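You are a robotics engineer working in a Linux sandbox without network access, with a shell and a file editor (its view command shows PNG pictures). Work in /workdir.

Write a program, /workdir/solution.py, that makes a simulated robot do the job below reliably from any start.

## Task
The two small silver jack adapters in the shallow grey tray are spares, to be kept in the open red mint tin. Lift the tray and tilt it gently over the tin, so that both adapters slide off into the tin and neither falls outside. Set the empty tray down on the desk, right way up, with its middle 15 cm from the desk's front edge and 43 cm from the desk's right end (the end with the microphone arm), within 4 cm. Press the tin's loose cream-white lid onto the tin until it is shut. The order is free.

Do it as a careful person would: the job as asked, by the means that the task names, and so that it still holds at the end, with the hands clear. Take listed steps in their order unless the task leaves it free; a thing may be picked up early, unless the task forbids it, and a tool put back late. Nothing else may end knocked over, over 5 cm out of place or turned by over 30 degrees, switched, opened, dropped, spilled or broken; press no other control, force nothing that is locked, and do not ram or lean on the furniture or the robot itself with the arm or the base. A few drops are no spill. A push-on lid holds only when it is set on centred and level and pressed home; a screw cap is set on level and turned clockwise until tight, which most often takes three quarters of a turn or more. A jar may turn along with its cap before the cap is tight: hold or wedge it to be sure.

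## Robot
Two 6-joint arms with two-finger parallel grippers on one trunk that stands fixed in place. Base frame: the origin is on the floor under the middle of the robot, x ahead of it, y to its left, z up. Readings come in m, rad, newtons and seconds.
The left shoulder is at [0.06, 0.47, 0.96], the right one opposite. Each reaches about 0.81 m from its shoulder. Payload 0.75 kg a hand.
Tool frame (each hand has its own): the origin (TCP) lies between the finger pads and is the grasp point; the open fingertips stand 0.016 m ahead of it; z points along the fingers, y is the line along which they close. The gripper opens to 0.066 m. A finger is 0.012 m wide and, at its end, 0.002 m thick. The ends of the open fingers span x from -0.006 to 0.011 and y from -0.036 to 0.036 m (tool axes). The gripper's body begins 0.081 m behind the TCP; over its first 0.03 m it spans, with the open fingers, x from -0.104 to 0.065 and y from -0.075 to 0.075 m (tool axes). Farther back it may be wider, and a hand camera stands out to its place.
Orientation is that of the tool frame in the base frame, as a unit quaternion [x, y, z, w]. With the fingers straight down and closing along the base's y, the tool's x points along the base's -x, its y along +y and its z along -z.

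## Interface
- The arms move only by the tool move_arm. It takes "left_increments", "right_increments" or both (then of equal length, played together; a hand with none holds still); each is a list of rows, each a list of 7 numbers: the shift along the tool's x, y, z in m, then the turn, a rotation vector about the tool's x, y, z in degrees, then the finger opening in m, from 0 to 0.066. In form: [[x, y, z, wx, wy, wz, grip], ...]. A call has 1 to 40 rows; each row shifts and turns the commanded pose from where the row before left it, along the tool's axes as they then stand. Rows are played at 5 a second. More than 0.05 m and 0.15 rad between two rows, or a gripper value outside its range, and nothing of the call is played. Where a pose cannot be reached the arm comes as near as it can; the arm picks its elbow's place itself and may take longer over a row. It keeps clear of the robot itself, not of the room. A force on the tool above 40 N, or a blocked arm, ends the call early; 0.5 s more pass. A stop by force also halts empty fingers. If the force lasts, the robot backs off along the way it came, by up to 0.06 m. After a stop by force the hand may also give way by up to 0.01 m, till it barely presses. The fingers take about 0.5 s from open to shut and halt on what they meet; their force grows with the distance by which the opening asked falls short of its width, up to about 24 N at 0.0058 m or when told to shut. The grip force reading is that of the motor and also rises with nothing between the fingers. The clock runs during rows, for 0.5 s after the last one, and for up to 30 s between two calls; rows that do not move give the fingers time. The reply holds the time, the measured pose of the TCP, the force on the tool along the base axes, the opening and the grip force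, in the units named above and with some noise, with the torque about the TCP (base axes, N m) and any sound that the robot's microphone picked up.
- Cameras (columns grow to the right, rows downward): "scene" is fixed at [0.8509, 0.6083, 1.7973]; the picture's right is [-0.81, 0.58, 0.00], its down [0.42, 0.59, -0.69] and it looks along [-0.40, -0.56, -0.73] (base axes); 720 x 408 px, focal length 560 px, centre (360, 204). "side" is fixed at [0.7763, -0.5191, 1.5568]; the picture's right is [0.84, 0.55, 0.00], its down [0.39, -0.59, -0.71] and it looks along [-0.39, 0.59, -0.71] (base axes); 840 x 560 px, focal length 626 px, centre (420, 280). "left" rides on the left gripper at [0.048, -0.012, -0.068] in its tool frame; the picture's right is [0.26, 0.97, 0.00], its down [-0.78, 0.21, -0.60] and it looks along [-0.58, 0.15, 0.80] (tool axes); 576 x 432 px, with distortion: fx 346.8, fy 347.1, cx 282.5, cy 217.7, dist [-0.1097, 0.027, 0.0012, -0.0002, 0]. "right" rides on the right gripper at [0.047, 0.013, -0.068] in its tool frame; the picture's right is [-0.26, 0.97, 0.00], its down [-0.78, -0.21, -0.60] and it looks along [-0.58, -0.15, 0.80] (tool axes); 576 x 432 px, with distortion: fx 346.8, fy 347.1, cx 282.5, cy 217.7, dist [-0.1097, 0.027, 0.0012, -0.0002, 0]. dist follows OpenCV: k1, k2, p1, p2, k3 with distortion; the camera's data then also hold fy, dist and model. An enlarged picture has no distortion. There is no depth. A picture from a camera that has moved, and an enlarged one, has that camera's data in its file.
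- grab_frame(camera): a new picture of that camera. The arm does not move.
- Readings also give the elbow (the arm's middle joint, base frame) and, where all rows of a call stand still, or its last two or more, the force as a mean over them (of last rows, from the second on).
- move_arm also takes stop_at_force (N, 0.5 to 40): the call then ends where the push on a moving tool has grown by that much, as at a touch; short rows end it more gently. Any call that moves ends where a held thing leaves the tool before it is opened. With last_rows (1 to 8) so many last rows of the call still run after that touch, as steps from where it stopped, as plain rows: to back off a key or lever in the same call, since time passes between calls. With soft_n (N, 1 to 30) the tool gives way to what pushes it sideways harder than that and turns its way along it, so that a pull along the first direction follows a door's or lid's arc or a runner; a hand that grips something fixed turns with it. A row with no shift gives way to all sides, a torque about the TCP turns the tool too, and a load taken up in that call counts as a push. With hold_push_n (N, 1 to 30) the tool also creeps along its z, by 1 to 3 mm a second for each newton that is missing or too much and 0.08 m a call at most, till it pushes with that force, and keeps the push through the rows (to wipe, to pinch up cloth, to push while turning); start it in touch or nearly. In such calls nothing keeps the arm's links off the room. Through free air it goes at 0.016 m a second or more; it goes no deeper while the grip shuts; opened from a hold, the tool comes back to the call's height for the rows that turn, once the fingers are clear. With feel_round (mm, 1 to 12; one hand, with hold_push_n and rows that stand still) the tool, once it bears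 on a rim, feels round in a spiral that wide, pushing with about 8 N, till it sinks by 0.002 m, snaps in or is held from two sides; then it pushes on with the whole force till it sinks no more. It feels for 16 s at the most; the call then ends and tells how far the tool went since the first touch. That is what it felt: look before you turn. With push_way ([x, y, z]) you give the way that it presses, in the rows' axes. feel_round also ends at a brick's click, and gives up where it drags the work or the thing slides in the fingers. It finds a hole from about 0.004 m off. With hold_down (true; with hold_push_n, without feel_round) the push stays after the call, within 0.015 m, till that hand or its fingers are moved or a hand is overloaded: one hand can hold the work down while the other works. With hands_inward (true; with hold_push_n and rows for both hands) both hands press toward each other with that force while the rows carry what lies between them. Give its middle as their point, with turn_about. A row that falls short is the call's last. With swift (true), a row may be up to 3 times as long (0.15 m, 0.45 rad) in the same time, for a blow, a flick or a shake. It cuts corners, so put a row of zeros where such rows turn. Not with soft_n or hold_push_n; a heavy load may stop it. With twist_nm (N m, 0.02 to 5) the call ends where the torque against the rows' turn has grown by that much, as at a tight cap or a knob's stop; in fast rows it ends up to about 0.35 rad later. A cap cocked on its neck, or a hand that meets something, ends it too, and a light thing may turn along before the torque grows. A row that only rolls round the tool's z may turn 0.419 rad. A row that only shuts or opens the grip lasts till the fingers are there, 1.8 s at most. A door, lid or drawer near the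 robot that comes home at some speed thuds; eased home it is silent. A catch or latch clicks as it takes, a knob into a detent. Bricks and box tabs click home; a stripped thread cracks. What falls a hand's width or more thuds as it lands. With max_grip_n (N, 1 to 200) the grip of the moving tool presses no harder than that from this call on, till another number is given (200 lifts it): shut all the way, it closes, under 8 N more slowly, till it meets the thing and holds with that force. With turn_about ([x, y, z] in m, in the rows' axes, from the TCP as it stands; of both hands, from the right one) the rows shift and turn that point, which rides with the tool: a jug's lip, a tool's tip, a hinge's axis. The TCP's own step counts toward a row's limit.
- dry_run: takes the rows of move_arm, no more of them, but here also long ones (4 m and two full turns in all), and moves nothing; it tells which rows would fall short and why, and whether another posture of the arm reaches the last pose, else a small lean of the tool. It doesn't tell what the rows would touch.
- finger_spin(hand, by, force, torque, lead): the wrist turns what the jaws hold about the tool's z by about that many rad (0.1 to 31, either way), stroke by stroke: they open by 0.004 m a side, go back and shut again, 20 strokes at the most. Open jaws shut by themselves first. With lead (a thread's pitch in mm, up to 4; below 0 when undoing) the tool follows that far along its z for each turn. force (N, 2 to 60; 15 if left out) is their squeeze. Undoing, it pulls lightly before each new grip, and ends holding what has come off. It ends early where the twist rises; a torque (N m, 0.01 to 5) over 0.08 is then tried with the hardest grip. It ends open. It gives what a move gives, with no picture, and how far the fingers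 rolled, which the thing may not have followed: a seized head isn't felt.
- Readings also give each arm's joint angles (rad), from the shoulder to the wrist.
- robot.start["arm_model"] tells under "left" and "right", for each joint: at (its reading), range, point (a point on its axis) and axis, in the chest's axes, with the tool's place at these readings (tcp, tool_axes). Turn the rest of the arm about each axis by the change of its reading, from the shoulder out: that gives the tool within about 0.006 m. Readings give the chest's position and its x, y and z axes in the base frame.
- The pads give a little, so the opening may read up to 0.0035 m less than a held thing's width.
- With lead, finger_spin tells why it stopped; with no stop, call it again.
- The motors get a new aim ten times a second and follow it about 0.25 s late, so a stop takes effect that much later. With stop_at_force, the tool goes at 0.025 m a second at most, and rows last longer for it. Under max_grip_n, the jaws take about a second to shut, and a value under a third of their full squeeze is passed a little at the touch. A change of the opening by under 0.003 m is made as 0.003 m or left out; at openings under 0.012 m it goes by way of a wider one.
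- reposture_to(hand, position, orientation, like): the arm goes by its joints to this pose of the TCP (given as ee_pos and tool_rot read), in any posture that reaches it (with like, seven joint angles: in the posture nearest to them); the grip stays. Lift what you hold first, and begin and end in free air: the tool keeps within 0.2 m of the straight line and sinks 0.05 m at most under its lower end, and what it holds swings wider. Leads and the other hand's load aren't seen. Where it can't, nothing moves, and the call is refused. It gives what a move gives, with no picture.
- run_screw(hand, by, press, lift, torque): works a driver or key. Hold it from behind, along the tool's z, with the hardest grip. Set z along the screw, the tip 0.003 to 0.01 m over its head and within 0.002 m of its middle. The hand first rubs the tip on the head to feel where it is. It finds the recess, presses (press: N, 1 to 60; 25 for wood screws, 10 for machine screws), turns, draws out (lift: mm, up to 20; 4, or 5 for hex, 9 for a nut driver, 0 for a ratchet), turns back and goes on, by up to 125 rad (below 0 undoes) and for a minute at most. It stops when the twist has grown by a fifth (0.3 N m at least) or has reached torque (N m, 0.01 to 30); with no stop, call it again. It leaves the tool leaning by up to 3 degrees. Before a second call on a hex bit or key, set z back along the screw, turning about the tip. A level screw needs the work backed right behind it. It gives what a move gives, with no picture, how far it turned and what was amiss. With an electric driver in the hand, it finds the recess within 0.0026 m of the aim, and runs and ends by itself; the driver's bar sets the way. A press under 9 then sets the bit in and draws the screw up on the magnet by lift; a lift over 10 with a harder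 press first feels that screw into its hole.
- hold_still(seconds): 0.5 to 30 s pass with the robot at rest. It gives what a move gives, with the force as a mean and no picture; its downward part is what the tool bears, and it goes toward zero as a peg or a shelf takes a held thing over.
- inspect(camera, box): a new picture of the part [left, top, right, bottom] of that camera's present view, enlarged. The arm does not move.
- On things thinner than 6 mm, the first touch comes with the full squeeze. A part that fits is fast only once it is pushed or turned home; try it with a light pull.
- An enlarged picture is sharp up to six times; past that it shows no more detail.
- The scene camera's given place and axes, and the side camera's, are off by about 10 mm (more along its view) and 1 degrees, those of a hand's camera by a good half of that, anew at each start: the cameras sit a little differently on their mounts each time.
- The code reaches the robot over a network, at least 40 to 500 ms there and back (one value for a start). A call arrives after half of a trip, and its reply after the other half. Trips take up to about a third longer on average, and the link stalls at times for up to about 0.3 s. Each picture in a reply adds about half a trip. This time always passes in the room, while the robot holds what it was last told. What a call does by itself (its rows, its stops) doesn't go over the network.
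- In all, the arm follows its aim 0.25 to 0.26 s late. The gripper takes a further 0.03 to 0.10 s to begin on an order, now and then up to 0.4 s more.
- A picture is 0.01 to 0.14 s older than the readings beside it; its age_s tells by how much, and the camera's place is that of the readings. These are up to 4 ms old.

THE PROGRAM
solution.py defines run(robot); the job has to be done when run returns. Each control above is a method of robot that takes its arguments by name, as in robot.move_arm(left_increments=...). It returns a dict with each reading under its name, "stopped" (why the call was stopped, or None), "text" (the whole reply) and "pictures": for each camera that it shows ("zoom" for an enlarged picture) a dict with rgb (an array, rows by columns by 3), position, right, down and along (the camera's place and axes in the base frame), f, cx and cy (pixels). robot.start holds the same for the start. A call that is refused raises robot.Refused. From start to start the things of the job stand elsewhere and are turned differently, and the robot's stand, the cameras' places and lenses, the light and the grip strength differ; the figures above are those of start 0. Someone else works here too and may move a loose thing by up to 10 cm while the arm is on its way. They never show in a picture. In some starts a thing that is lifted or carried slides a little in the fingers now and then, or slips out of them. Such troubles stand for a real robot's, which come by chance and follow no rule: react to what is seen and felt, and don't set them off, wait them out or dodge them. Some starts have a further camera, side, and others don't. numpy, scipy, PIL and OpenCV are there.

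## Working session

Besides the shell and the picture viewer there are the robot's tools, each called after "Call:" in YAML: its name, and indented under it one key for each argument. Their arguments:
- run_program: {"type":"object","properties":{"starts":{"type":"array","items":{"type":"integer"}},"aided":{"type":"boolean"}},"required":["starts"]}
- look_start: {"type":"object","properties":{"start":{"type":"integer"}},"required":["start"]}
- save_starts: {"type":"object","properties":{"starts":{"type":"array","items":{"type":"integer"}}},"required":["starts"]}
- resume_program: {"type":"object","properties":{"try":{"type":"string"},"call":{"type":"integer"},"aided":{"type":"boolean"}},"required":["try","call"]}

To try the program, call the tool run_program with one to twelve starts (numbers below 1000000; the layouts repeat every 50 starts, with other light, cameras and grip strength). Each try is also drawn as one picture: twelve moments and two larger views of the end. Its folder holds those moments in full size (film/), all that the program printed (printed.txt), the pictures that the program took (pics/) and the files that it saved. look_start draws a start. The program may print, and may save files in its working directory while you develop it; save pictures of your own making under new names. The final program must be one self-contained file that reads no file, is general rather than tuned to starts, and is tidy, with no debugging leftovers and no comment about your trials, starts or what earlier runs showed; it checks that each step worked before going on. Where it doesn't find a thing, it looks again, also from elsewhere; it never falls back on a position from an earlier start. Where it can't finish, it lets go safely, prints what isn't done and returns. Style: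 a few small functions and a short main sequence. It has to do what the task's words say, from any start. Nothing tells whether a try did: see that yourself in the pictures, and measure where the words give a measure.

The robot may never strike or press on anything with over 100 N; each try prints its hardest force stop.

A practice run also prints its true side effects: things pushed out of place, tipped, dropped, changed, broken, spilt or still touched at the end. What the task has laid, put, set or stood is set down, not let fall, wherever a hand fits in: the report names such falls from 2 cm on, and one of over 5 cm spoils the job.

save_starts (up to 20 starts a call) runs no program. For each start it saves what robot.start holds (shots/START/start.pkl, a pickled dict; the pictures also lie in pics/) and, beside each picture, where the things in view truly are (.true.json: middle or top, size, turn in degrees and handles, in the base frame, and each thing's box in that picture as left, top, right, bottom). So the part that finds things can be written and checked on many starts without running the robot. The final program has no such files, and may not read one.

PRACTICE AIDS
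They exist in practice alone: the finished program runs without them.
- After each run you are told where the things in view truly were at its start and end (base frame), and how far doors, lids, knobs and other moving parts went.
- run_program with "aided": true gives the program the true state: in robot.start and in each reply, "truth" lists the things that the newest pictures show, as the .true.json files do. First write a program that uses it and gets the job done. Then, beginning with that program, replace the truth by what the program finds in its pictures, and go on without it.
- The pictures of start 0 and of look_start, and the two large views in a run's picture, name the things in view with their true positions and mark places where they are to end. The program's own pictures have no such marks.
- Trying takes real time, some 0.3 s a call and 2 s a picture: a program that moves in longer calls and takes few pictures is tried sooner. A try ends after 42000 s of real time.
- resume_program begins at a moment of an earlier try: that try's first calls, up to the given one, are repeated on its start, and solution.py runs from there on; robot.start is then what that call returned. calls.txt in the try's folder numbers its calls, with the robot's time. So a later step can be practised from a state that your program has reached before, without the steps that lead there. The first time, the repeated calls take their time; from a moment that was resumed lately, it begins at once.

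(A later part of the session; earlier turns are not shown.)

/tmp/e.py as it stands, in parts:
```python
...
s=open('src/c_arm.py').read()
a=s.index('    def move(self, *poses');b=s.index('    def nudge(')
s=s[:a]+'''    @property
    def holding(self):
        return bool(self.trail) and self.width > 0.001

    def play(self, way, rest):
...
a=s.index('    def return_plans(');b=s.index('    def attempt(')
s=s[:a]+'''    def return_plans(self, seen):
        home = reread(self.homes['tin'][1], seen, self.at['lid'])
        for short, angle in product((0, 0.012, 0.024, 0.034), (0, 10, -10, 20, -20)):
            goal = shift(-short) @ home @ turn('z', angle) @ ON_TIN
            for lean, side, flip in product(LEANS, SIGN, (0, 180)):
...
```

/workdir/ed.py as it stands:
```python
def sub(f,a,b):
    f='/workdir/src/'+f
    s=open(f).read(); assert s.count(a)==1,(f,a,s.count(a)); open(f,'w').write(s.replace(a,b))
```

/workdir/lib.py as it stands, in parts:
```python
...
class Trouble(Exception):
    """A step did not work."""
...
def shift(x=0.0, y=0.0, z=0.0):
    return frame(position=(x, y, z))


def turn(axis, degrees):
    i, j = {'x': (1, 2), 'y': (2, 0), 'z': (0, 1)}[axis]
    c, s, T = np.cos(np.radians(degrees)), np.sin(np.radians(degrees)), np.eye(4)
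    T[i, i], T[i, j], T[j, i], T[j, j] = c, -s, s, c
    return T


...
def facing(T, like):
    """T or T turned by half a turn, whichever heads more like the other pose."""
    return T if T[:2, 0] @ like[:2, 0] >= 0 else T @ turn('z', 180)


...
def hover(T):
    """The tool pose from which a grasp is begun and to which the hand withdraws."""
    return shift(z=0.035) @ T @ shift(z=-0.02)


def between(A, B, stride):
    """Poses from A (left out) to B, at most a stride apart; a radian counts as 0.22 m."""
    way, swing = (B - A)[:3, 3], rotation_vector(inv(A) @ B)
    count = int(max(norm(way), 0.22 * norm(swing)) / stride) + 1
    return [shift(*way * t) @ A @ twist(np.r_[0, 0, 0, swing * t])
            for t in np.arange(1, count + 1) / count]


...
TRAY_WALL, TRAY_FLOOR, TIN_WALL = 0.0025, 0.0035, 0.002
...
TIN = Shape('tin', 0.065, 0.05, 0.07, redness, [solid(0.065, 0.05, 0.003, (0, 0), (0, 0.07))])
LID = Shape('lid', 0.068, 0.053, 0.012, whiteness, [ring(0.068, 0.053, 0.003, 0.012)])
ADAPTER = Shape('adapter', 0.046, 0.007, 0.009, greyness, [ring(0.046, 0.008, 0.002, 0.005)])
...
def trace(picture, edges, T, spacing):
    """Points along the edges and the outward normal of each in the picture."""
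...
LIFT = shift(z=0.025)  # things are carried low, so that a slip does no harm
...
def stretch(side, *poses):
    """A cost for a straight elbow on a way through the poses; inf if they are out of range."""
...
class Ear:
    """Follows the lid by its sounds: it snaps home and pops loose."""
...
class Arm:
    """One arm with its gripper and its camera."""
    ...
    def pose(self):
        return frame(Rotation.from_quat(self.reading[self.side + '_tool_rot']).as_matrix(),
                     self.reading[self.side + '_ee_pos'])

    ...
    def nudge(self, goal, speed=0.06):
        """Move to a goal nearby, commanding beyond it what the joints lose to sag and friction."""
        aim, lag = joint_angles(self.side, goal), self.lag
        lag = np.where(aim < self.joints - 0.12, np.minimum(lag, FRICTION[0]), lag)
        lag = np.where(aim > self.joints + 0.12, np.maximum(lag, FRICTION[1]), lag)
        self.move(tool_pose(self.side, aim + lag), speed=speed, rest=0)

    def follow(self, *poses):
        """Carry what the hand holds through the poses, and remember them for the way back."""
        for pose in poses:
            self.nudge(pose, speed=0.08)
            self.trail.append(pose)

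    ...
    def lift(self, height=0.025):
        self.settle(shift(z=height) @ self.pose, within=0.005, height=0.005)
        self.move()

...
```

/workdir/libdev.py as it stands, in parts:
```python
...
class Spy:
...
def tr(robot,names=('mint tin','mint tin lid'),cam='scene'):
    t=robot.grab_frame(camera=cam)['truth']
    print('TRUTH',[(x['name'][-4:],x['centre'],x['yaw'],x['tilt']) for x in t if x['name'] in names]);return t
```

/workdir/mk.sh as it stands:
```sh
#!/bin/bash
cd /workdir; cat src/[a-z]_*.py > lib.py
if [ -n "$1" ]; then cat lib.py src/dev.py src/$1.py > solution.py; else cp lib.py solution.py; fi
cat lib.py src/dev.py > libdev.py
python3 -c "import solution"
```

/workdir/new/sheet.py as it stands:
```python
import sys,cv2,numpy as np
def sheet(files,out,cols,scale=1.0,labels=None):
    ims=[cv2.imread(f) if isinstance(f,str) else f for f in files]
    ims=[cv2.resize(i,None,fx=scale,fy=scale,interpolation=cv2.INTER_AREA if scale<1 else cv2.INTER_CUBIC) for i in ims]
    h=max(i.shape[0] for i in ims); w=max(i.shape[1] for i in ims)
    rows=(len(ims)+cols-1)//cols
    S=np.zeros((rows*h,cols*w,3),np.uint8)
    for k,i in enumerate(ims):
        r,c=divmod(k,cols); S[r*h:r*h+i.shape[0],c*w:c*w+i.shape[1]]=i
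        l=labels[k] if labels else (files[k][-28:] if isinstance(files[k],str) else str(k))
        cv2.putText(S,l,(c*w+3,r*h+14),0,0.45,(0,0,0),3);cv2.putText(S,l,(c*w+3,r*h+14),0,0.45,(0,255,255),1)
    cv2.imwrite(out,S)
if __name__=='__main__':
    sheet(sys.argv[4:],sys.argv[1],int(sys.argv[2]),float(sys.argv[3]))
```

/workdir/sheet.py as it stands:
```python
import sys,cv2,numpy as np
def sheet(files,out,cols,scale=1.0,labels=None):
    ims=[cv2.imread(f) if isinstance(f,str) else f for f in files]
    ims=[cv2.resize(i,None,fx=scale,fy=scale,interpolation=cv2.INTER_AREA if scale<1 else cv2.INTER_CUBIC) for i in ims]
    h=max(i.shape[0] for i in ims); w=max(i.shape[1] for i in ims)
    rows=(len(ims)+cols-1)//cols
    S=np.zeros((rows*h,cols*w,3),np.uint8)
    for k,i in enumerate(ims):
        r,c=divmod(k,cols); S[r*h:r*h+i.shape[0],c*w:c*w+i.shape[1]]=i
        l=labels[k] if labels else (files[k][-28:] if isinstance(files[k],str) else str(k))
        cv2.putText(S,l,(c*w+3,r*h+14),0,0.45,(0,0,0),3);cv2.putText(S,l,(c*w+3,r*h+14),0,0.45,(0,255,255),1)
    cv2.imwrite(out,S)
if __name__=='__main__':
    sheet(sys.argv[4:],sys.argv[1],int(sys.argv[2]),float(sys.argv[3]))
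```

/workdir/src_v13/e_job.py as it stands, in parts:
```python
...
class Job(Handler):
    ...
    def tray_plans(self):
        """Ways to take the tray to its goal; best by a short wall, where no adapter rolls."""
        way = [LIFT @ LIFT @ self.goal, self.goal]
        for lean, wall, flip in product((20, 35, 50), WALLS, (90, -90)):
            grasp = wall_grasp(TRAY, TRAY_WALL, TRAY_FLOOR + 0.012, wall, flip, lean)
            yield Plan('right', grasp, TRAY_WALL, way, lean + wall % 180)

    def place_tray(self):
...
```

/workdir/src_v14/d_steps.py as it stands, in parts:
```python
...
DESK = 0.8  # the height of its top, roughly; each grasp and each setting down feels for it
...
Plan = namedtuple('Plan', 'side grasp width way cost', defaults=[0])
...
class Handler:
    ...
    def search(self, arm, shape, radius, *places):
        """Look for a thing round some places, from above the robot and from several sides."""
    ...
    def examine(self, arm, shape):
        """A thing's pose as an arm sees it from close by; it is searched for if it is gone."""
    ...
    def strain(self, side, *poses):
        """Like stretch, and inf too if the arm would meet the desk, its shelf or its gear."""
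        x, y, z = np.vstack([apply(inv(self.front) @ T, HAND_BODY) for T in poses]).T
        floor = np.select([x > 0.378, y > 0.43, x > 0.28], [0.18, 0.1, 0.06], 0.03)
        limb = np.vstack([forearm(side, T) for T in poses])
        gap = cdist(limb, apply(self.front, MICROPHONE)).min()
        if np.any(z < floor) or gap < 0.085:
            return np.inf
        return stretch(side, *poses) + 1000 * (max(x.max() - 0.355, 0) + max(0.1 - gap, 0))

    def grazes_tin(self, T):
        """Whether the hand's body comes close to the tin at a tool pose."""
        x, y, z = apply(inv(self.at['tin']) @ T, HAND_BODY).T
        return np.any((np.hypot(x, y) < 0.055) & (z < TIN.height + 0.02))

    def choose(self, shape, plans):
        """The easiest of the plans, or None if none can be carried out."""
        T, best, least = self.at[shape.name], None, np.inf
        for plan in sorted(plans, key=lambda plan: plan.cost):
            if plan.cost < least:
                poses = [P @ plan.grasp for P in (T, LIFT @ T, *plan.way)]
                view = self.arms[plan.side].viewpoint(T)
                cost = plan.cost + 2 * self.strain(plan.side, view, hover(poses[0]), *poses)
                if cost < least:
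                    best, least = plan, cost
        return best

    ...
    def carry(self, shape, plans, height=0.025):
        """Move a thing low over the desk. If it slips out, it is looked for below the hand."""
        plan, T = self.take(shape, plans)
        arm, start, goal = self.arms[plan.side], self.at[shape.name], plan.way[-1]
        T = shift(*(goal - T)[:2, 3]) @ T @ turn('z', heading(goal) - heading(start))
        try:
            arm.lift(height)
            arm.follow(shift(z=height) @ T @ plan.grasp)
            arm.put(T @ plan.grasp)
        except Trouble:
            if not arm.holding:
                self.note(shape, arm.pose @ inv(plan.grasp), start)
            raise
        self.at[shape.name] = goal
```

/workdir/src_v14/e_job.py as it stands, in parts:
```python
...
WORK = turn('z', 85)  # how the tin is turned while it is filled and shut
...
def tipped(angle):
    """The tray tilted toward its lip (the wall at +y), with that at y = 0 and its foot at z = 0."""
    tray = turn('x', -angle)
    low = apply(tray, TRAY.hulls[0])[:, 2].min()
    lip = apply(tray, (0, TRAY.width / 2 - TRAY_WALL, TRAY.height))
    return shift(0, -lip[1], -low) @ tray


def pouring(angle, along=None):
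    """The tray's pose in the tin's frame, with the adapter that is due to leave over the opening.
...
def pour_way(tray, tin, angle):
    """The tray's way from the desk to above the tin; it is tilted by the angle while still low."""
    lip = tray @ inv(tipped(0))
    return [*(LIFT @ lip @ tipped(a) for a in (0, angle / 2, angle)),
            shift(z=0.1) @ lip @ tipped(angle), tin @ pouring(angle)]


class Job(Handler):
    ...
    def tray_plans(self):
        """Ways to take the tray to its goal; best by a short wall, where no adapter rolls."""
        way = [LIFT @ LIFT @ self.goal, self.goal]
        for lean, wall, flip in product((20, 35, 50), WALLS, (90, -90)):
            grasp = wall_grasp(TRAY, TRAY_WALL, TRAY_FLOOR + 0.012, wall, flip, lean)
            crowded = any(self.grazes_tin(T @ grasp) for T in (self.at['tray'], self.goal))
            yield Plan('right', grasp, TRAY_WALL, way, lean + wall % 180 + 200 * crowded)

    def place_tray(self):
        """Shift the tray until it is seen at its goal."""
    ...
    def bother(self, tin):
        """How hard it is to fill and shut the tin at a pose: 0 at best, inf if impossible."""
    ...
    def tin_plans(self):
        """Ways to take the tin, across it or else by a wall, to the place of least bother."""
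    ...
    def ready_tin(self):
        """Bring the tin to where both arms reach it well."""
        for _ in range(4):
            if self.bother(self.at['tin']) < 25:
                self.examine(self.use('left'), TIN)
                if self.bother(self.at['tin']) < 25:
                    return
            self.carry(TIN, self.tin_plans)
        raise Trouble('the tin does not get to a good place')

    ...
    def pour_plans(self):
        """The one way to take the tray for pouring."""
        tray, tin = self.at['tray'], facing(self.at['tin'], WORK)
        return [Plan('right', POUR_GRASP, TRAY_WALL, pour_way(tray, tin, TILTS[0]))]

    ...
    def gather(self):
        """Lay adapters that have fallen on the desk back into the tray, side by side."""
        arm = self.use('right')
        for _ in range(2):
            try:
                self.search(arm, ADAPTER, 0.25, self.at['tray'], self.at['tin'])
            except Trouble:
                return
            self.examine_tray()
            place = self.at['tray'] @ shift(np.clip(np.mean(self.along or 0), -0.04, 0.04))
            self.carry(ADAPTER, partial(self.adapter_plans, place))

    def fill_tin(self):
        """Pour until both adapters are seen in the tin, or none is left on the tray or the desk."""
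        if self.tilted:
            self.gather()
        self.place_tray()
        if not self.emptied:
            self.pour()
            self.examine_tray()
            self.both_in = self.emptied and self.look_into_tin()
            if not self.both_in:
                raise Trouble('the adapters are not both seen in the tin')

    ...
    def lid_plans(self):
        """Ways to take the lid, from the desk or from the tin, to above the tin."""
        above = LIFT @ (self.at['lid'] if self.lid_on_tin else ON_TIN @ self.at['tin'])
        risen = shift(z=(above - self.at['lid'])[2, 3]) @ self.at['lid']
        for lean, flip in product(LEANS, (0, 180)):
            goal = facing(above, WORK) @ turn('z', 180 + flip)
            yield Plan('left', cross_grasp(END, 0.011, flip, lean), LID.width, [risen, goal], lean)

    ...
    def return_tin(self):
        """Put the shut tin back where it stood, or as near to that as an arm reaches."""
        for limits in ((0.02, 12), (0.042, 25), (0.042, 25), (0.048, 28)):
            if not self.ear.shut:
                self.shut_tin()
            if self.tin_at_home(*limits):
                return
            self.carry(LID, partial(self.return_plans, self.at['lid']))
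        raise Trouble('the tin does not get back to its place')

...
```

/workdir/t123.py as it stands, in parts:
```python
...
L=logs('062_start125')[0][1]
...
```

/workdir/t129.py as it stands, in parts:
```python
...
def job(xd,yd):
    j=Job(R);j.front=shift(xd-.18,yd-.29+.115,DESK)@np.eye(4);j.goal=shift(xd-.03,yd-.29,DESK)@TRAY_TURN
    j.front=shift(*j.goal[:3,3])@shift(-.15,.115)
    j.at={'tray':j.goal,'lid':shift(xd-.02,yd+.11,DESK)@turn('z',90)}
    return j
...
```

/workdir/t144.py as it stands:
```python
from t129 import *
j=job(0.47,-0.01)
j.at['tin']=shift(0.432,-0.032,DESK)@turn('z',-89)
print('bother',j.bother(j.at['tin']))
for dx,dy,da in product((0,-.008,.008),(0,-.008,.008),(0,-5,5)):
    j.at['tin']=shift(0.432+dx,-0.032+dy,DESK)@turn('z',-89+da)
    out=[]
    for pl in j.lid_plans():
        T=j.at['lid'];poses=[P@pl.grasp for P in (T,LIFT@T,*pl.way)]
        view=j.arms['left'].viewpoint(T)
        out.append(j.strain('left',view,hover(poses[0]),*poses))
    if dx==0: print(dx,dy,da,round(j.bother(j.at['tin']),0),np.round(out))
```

```bash
cd /workdir; cat > src/exp21.py <<'E'

HEIGHT,SPEED=0.025,0.04
def run(robot):
    robot=Spy(robot);robot.start=dict(robot.start,pictures={'left':robot.grab_frame(camera='left')["pictures"]['left']})
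    arm=Arm(robot,'left',Ear());arm.opening=0;P=arm.pose;print(arm.width,P[:3,3])
    try:
        arm.lift(HEIGHT);tr(robot,('mint tin',))
        arm.nudge(shift(.19,.044,HEIGHT)@P@turn('z',0),speed=SPEED)
    except Trouble as t: print(str(t)[:70],arm.pose[:3,3])
    robot.hold_still(seconds=1);tr(robot,('mint tin',))
E
./mk.sh exp21
```

```text
(no output)
```

Call:
resume_program:
  try: "069_start200"
  call: 338
  aided: true

```text
start 200: the program ran to its end; ended at 425 s after 8 calls; force stops 0; side effects: red tin/cap is still touched; red tin does not stay where it was left; picture: runs/072_start200/film.png
truly, at the start (base frame, m): badge blank tray middle [0.5, -0.18, 0.807], turned -90.0 degrees; mint tin middle [0.623, 0.044, 0.835], turned 93.0 degrees; jack adapter middle [0.5, -0.196, 0.809], turned -90.0 degrees; jack adapter middle [0.509, -0.171, 0.809], turned -90.0 degrees; studio desk top [0.52, -0.01, 0.8], turned -90.0 degrees; microphone boom middle [0.522, -0.336, 1.223], turned to 45.0 degrees (shut -5.0, open 45.0); mint tin lid middle [0.5, 0.1, 0.806], turned -90.0 degrees; headphones middle [0.521, 0.344, 0.842], turned -70.0 degrees
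truly, at the end (base frame, m): badge blank tray middle [0.489, -0.301, 0.807], turned -109.0 degrees; mint tin middle [0.59, 0.053, 0.845], turned 85.0 degrees; studio desk top [0.52, -0.01, 0.8], turned -90.0 degrees; mint tin lid middle [0.591, 0.053, 0.886], turned -94.0 degrees; pick box lid middle [0.72, -0.035, 0.849], turned -78.0 degrees; pick box middle [0.72, -0.035, 0.823], turned -78.0 degrees; chorus pedal footswitch middle [0.696, -0.118, 0.847], slid to -0.0 (shut 0.0, open 0.004); headphones middle [0.829, 0.1, 0.842], turned -90.0 degrees; chorus pedal middle [0.73, -0.115, 0.82], turned -86.0 degrees; chorus pedal level knob middle [0.763, -0.098, 0.848], turned to 108.0 degrees (shut 0.0, open 270.0); keyboard tray middle [0.6, -0.013, 0.649], slid to 0.0 (shut 0.0, open 0.26); chorus pedal depth knob middle [0.765, -0.128, 0.848], turned to 108.0 degrees (shut 0.0, open 270.0); gate pedal footswitch middle [0.666, -0.192, 0.847], slid to -0.0 (shut 0.0, open 0.004); apostrophe key middle [0.412, 0.02, 0.678], slid to -0.0 (shut 0.0, open 0.002); enter key middle [0.412, -0.013, 0.678], slid to -0.0 (shut 0.0, open 0.002); gate pedal middle [0.7, -0.195, 0.82], turned -95.0 degrees
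truly, parts that move: microphone boom turns from -5 (shut) to 45 (open) degrees: 45 at the start, 45 to 45 on the way, 45 at the end; apostrophe key slides from 0 (shut) to 2 (open) mm: -0 at the start, -0 to -0 on the way, -0 at the end; right shift key slides from 0 (shut) to 2 (open) mm: -0 at the start, -0 to -0 on the way, -0 at the end; enter key slides from 0 (shut) to 2 (open) mm: -0 at the start, -0 to -0 on the way, -0 at the end; left arrow key slides from 0 (shut) to 2 (open) mm: -0 at the start, -0 to -0 on the way, -0 at the end; down arrow key slides from 0 (shut) to 2 (open) mm: -0 at the start, -0 to -0 on the way, -0 at the end; up arrow key slides from 0 (shut) to 2 (open) mm: -0 at the start, -0 to -0 on the way, -0 at the end; right arrow key slides from 0 (shut) to 2 (open) mm: -0 at the start, -0 to -0 on the way, -0 at the end
0.0519 [0.4349 0.0065 0.8816]
TRUTH [(' tin', [0.431, -0.005, 0.863], 84.0, 1)]
TRUTH [(' tin', [0.59, 0.053, 0.845], 85.0, 1)]
```

```bash
cd /workdir; sed -i 's/^HEIGHT,SPEED=.*/HEIGHT,SPEED=0.012,0.08/' src/exp21.py; ./mk.sh exp21
```

```text
(no output)
```

Call:
resume_program:
  try: "069_start200"
  call: 338
  aided: true

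```text
start 200: the program ran to its end; ended at 422 s after 8 calls; force stops 0; side effects: red tin was pushed out of place; picture: runs/073_start200/film.png
truly, at the start (base frame, m): badge blank tray middle [0.5, -0.18, 0.807], turned -90.0 degrees; mint tin middle [0.623, 0.044, 0.835], turned 93.0 degrees; jack adapter middle [0.5, -0.196, 0.809], turned -90.0 degrees; jack adapter middle [0.509, -0.171, 0.809], turned -90.0 degrees; studio desk top [0.52, -0.01, 0.8], turned -90.0 degrees; microphone boom middle [0.522, -0.336, 1.223], turned to 45.0 degrees (shut -5.0, open 45.0); mint tin lid middle [0.5, 0.1, 0.806], turned -90.0 degrees; headphones middle [0.521, 0.344, 0.842], turned -70.0 degrees
truly, at the end (base frame, m): badge blank tray middle [0.489, -0.301, 0.807], turned -109.0 degrees; mint tin middle [0.45, -0.003, 0.835], turned 88.0 degrees; studio desk top [0.52, -0.01, 0.8], turned -90.0 degrees; mint tin lid middle [0.45, -0.003, 0.876], turned -92.0 degrees; apostrophe key middle [0.412, 0.02, 0.678], slid to -0.0 (shut 0.0, open 0.002); enter key middle [0.412, -0.013, 0.678], slid to -0.0 (shut 0.0, open 0.002); right shift key middle [0.391, -0.006, 0.678], slid to -0.0 (shut 0.0, open 0.002); pick box lid middle [0.72, -0.035, 0.849], turned -78.0 degrees; computer keyboard middle [0.409, 0.07, 0.667], turned -90.0 degrees; pick box middle [0.72, -0.035, 0.823], turned -78.0 degrees; chorus pedal footswitch middle [0.696, -0.118, 0.847], slid to -0.0 (shut 0.0, open 0.004); up arrow key middle [0.387, -0.072, 0.678], slid to -0.0 (shut 0.0, open 0.002); left arrow key middle [0.367, -0.052, 0.678], slid to -0.0 (shut 0.0, open 0.002); down arrow key middle [0.367, -0.072, 0.678], slid to -0.0 (shut 0.0, open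 0.002); right arrow key middle [0.367, -0.091, 0.678], slid to -0.0 (shut 0.0, open 0.002); keyboard tray middle [0.6, -0.013, 0.649], slid to 0.0 (shut 0.0, open 0.26)
truly, parts that move: microphone boom turns from -5 (shut) to 45 (open) degrees: 45 at the start, 45 to 45 on the way, 45 at the end; apostrophe key slides from 0 (shut) to 2 (open) mm: -0 at the start, -0 to -0 on the way, -0 at the end; enter key slides from 0 (shut) to 2 (open) mm: -0 at the start, -0 to -0 on the way, -0 at the end; right shift key slides from 0 (shut) to 2 (open) mm: -0 at the start, -0 to -0 on the way, -0 at the end; left arrow key slides from 0 (shut) to 2 (open) mm: -0 at the start, -0 to -0 on the way, -0 at the end; up arrow key slides from 0 (shut) to 2 (open) mm: -0 at the start, -0 to -0 on the way, -0 at the end; down arrow key slides from 0 (shut) to 2 (open) mm: -0 at the start, -0 to -0 on the way, -0 at the end; right arrow key slides from 0 (shut) to 2 (open) mm: -0 at the start, -0 to -0 on the way, -0 at the end
0.0519 [0.4349 0.0065 0.8816]
TRUTH [(' tin', [0.43, -0.003, 0.847], 84.0, 0)]
the left arm has stopped in row 4 (left hand): the held thing left the [0.4873 0.0241 0.9082]
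TRUTH [(' tin', [0.45, -0.003, 0.835], 88.0, 0)]
```

```bash
cd /workdir; cat > t146.py <<'E'
import glob,re,numpy as np
R={'ret':[],'fwd':[],'tray':[]}
for d in sorted(glob.glob('runs/0[5-9]*_start*')):
    if d<'runs/057': continue
    try: L=open(d+'/trace.txt').read().splitlines();M=open(d+'/moves.txt').read().splitlines()
    except: continue
    M={int(m.split()[0]):m for m in M if m.split()[0].isdigit()}
    for i,l in enumerate(L):
        m=re.match(r'(\d+) took (\w+) (\w+) lean (\d+) to (-?\d+),(-?\d+),(\d+)',l)
        if not m: continue
        kind={('lid','870'):'ret',('tin','800'):'fwd',('tray','800'):'tray'}.get((m[2],m[7]))
        nxt=next((x for x in L[i+1:i+4] if ' touch ' in x or 'STOP' in x),None)
        if not kind or not nxt or 'STOP' in nxt: continue
        dz=int(nxt.split()[3].split(',')[2]);n=int(m[1])
        p=lambda s:np.array(s.split()[4].split(','),float)
        try:
            f=next(k for k in range(n,n+12) if k in M and 'follow' in M[k])
            R[kind].append((dz,p(M[f])[2]-p(M[n])[2],p(M[f])[2]-p(M[n])[2]-dz,np.linalg.norm((p(M[f])-p(M[n]))[:2]),p(M[f])[0]-p(M[n])[0]))
        except StopIteration: pass
for k,v in R.items():
    v=np.array(v);print(k,len(v))
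    for j,nm in enumerate(('touch dz','end height read','clearance at end','way','dx')): print('   ',nm,np.percentile(v[:,j],[0,5,25,50,75,95,100]).round())
E
python3 t146.py
```

```text
ret 72
    touch dz [-14.  -9.  -5.  -2.   0.   9.  17.]
    end height read [15. 20. 23. 25. 29. 37. 52.]
    clearance at end [ 7. 15. 23. 27. 33. 46. 60.]
    way [ 14.  42.  95. 117. 142. 172. 190.]
    dx [-140.  -87.   -8.   88.  128.  170.  183.]
fwd 78
    touch dz [-7. -5. -1.  1.  4. 12. 28.]
    end height read [18. 21. 24. 28. 31. 43. 52.]
    clearance at end [ 0. 13. 23. 28. 31. 42. 47.]
    way [ 12.  17.  93. 113. 139. 172. 202.]
    dx [-195. -160. -117.  -84.   19.   98.  133.]
tray 89
    touch dz [-3. -1.  0.  0.  2.  5.  8.]
    end height read [ 5.  8. 10. 11. 13. 15. 15.]
    clearance at end [ 4.  5.  8. 10. 13. 15. 16.]
    way [ 20.  27. 115. 121. 124. 129. 135.]
    dx [-53. -46. -20.  13.  20.  24.  84.]
```

```bash
cd /workdir; for d in $(grep -l "adapter\| bar [0-9]" runs/0[4-6]*/trace.txt); do echo $d $(grep -c "took adapter" $d) "troubles:" $(grep -c "TROUBLE.*adapter" $d) $(tail -1 $(dirname $d)/printed.txt | cut -c1-40); done; cat > t147.py <<'E'
import cv2,glob
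from show import sheet
fs=sorted(glob.glob('runs/069_start213/pics/*right.png'))
print(len(fs)); fs=fs[-8:]
sheet([cv2.imread(f) for f in fs],'v/a.png',4,0.6,[f[-13:] for f in fs])
E
python3 t147.py
```

```text
runs/040_start8/trace.txt 0 troubles: 4 TypeError: <lambda>() takes 3 positional
runs/041_start8/trace.txt 1 troubles: 0 both in False
runs/043_start8/trace.txt 1 troubles: 0 both in True
runs/045_start26/trace.txt 1 troubles: 9 Not done: pouring the adapters into the
runs/061_start100/trace.txt 0 troubles: 1 The job is done.
runs/064_start151/trace.txt 0 troubles: 2 The job is done.
runs/064_start156/trace.txt 4 troubles: 0 The job is done.
109
```

View /workdir/v/a.png

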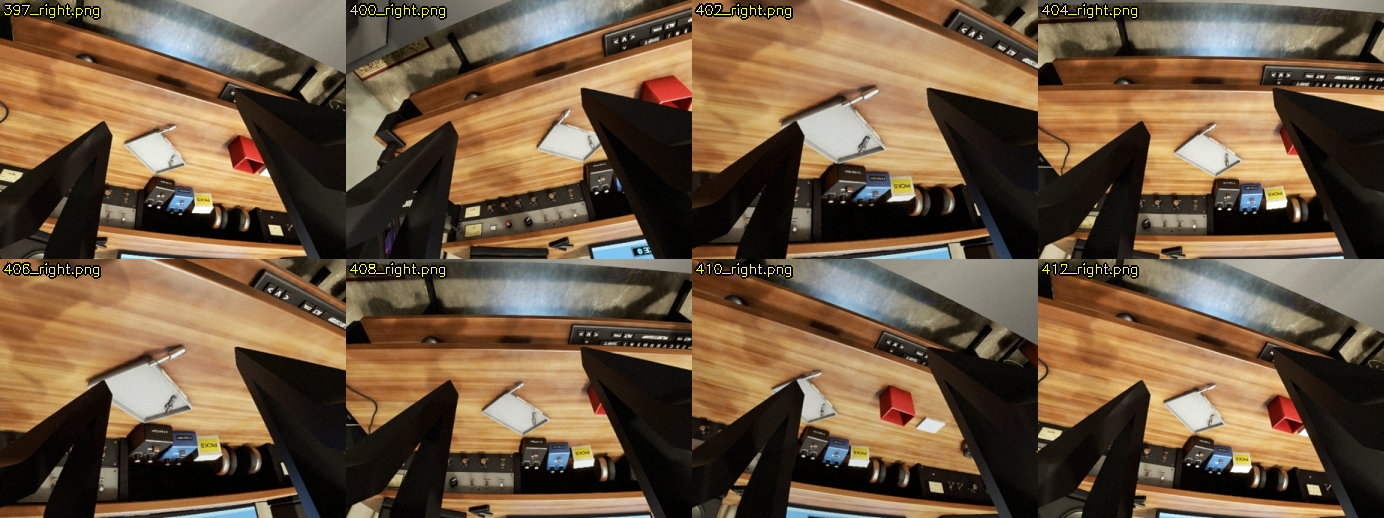

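```bash
cd /workdir; cat > e1.py <<'E'
from ed import sub
sub('d_steps.py', "[0.18, 0.1, 0.06], 0.03)", "[0.18, 0.095, 0.06], 0.03)")
sub('e_job.py', """                if self.bother(self.at['tin']) < 25:
                    return
""", """                if self.bother(self.at['tin']) < 25 and self.choose(LID, self.lid_plans()):
                    return
""")
sub('e_job.py', """            crowded = any(self.grazes_tin(T @ grasp) for T in (self.at['tray'], self.goal))
            yield Plan('right', grasp, TRAY_WALL, way, lean + wall % 180 + 200 * crowded)
""", """            yield Plan('right', grasp, TRAY_WALL, way, lean + wall % 180)
""")
sub('d_steps.py', """                cost = plan.cost + 2 * self.strain(plan.side, view, hover(poses[0]), *poses)
""", """                cost = (plan.cost + 200 * self.grazes_tin(poses[0])
                        + 2 * self.strain(plan.side, view, hover(poses[0]), *poses))
""")
sub('d_steps.py', """        try:
            arm.lift(height)
            arm.follow(shift(z=height) @ T @ plan.grasp)
""", """        end = shift(z=height) @ T @ plan.grasp
        try:
            arm.lift(height)
            slack = between(arm.pose, end, 0.015)[0]  # or the tool rises till the shoulder follows
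            arm.follow(slack, end)
""")
sub('e_job.py', """self.at['lid']))
        raise Trouble('the tin does not get back""", """self.at['lid']), 0.015)
        raise Trouble('the tin does not get back""")
sub('e_job.py', """    \"\"\"The tray's way from the desk to above the tin; it is tilted by the angle while still low.\"\"\"
    lip = tray @ inv(tipped(0))
    return [*(LIFT @ lip @ tipped(a) for a in (0, angle / 2, angle)),
            shift(z=0.1) @ lip @ tipped(angle), tin @ pouring(angle)]
""", """    \"\"\"The tray's way from the desk to above the tin: tilted by the angle, and low up to the tin.\"\"\"
    lip = tray @ inv(tipped(0))
    beside = tin @ shift(-0.15, -0.011, (tray - tin)[2, 3]) @ tipped(angle)
    return [*(LIFT @ lip @ tipped(a) for a in (0, angle / 2, angle)),
            LIFT @ beside, shift(z=0.1) @ beside, tin @ pouring(angle)]
""")
sub('e_job.py', """                self.search(arm, ADAPTER, 0.25, self.at['tray'], self.at['tin'])
""", """                self.search(arm, ADAPTER, 0.25, self.at['tray'], self.at['tin'])
                self.examine(arm, ADAPTER)
""")
sub('e_job.py', """        if self.tilted:
            self.gather()
""", """        if self.tilted:
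            self.gather()
            self.place_tray()  # that frees an adapter which leans on it
            self.gather()
""")
E
python3 e1.py; python3 lint.py; ./mk.sh log; python3 t144.py | head -4
cat > t148.py <<'E'
from t129 import *
for xd in (.42,.47,.52):
  for yd in (-.01,.04,.09):
    j=job(xd,yd);j.at['tin']=shift(xd+.05,yd,DESK)
    pl=j.choose(TIN,j.tin_plans());w=pl.way[-1];out=[]
    for dx,dy in product((-.015,0,.015),(-.015,0,.015)):
        j.at['tin']=shift(dx,dy)@w
        P=j.pour_plans()[0];T=j.at['tray'];poses=[Q@P.grasp for Q in (T,LIFT@T,*P.way)]
        back=[Q@P.grasp for Q in pour_way(T,facing(j.at['tin'],WORK),90)]
        out.append('%s/%.0f/%.0f/%s'%('%.0f'%j.bother(j.at['tin']),j.strain('right',*poses),stretch('right',*back),'L' if j.choose(LID,j.lid_plans()) else '-'))
    print(xd,yd,w[:2,3].round(3),*out)
E
python3 t148.py
```

```text
undefined set() unused {'run'}
long fit 27
bother 0
0 0 0 0 [inf inf inf 12. inf  0. inf inf inf inf]
0 0 -5 2.0 [inf inf inf 20. inf  2. inf inf inf inf]
0 0 5 0 [inf inf inf  9. inf  0. inf inf inf inf]
0.42 -0.01 [ 0.43 -0.02] 0/0/0/L 0/0/0/L 5/0/0/L 3/0/0/L 0/0/0/L 3/0/0/L 8/0/0/L 3/0/0/L 0/0/0/L
0.42 0.04 [ 0.43 -0.  ] 0/0/0/L 0/0/0/L 0/0/0/L 0/0/0/L 0/0/0/L 0/0/0/L 1/0/0/L 0/0/0/L 0/0/0/L
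0.42 0.09 [ 0.43 -0.  ] 0/0/0/L 0/0/0/L 0/0/0/L 0/0/0/L 0/0/0/L 0/0/0/L 1/0/0/L 0/0/0/L 0/0/0/L
0.47 -0.01 [ 0.43 -0.02] 0/0/0/L 0/0/0/L 3/0/0/L 3/0/0/L 0/0/0/L 5/0/0/L 8/0/0/L 3/0/0/L 6/0/0/L
0.47 0.04 [ 0.43 -0.  ] 0/0/0/L 0/0/0/L 0/0/0/L 0/0/0/L 0/0/0/L 0/0/0/L 1/0/0/L 0/0/0/L 0/0/0/L
0.47 0.09 [ 0.43 -0.  ] 0/0/0/L 0/0/0/L 0/0/0/L 0/0/0/L 0/0/0/L 0/0/0/L 1/0/0/L 0/0/0/L 0/0/0/L
0.52 -0.01 [ 0.43 -0.  ] 0/0/0/L 0/0/0/L 0/0/0/L 0/0/0/L 0/0/0/L 3/0/0/L 1/0/0/L 1/0/0/L 8/0/0/L
0.52 0.04 [ 0.43 -0.  ] 0/0/0/L 0/0/0/L 0/0/0/L 0/0/0/L 0/0/0/L 0/0/0/L 1/0/0/L 0/0/0/L 0/0/0/L
0.52 0.09 [ 0.43 -0.  ] 0/0/0/L 0/0/0/L 0/0/0/L 0/0/0/L 0/0/0/L 0/0/0/L 1/0/0/L 0/0/0/L 0/0/0/L
```

```bash
cd /workdir; ls; ls runs | tail -8; cat mk.sh; wc -l src/*; cat brief.sh
```

```text
above.pkl
brief.sh
cal.pkl
cals.pkl
core.py
desks.pkl
dev.py
e1.py
ed.py
exp1.py
exp2.py
exp3.py
exp4.py
exp5.py
kin.py
kin0.py
lay.py
lib.py
libdev.py
lint.py
marks.pkl
mk.sh
moves.txt
new
pick.py
pics
pours.py
poursim.py
runs
scan.py
setlid.pkl
sheet.py
shots
show.py
showlog.py
solution.py
src
src_v1
src_v10
src_v11
src_v12
src_v13
src_v14
src_v2
src_v3
src_v4
src_v5
src_v6
src_v7
src_v8
src_v9
start0
t1.py
t10.py
t100.py
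t101.py
t102.py
t103.py
t104.py
t105.py
t106.py
t107.py
t108.py
t109.py
t11.py
t110.py
t111.py
t112.py
t113.py
t114.py
t115.py
t116.py
t117.py
t118.py
t119.py
t12.py
t120.py
t121.py
t122.py
t123.py
t124.py
t125.py
t126.pkl
t126.py
t127.py
t128.py
t129.py
t13.py
t130.py
t131.py
t14.py
t140.py
t141.py
t142.py
t143.py
t144.py
t145.py
t146.py
t147.py
t148.py
t15.py
t16.py
t17.py
t18.py
t19.py
t2.py
t20.py
t21.py
t22.py
t23.py
t24.py
t25.py
t26.py
t27.py
t28.py
t29.py
t3.py
t30.py
t31.py
t32.py
t33.py
t34.py
t35.py
t36.py
t37.py
t38.py
t38b.py
t39.py
t4.py
t40.py
t41.py
t42.py
t43.py
t44.py
t45.py
t46.py
t47.py
t48.py
t49.py
t5.py
t50.py
t51.py
t52.py
t53.py
t54.py
t55.py
t56.py
t57.py
t58.py
t59.py
t6.py
t60.py
t61.py
t62.py
t63.py
t64.py
t65.py
t66.py
t67.py
t68.py
t69.py
t7.py
t70.py
t72.py
t73.py
t74.py
t75.py
t76.py
t77.py
t78.py
t79.py
t8.py
t80.py
t81.py
t82.py
t83.py
t84.py
t85.py
t86.py
t87.py
t88.py
t89.py
t9.py
t90.py
t91.py
t92.py
t93.py
t94.py
t95.py
t96.py
t97.py
t98.py
t99.py
tab.py
trace.txt
v
vis.py
wide.py
069_start221
069_start229
069_start235
069_start245
070_start200
071_start200
072_start200
073_start200
#!/bin/bash
cd /workdir; cat src/[a-z]_*.py > lib.py
if [ -n "$1" ]; then cat lib.py src/dev.py src/$1.py > solution.py; else cp lib.py solution.py; fi
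cat lib.py src/dev.py > libdev.py
python3 -c "import solution"
   109 src/a_geometry.py
   361 src/b_vision.py
   274 src/c_arm.py
   188 src/d_steps.py
    33 src/dev.py
   421 src/e_job.py
    14 src/exp10.py
    12 src/exp11.py
    38 src/exp12.py
    14 src/exp13.py
     8 src/exp14.py
    14 src/exp15.py
    10 src/exp16.py
   107 src/exp17.py
    10 src/exp18.py
   112 src/exp19.py
    12 src/exp20.py
    10 src/exp21.py
    13 src/exp5.py
    10 src/exp6.py
    27 src/exp7.py
    28 src/exp8.py
    16 src/exp9.py
    93 src/log.py
   101 src/tmp13.py
  2035 total
#!/bin/bash
# brief.sh run [from] [to] [pattern]
awk -v a=${2:-0} -v b=${3:-99999} '$1>=a && $1<=b' runs/$1/trace.txt | grep -E "${4:-took|TROUBLE|STOP|STEP|red_|rings|DESK|TRAY|MIC|LIDON|SOUND}" | cut -c1-140
```

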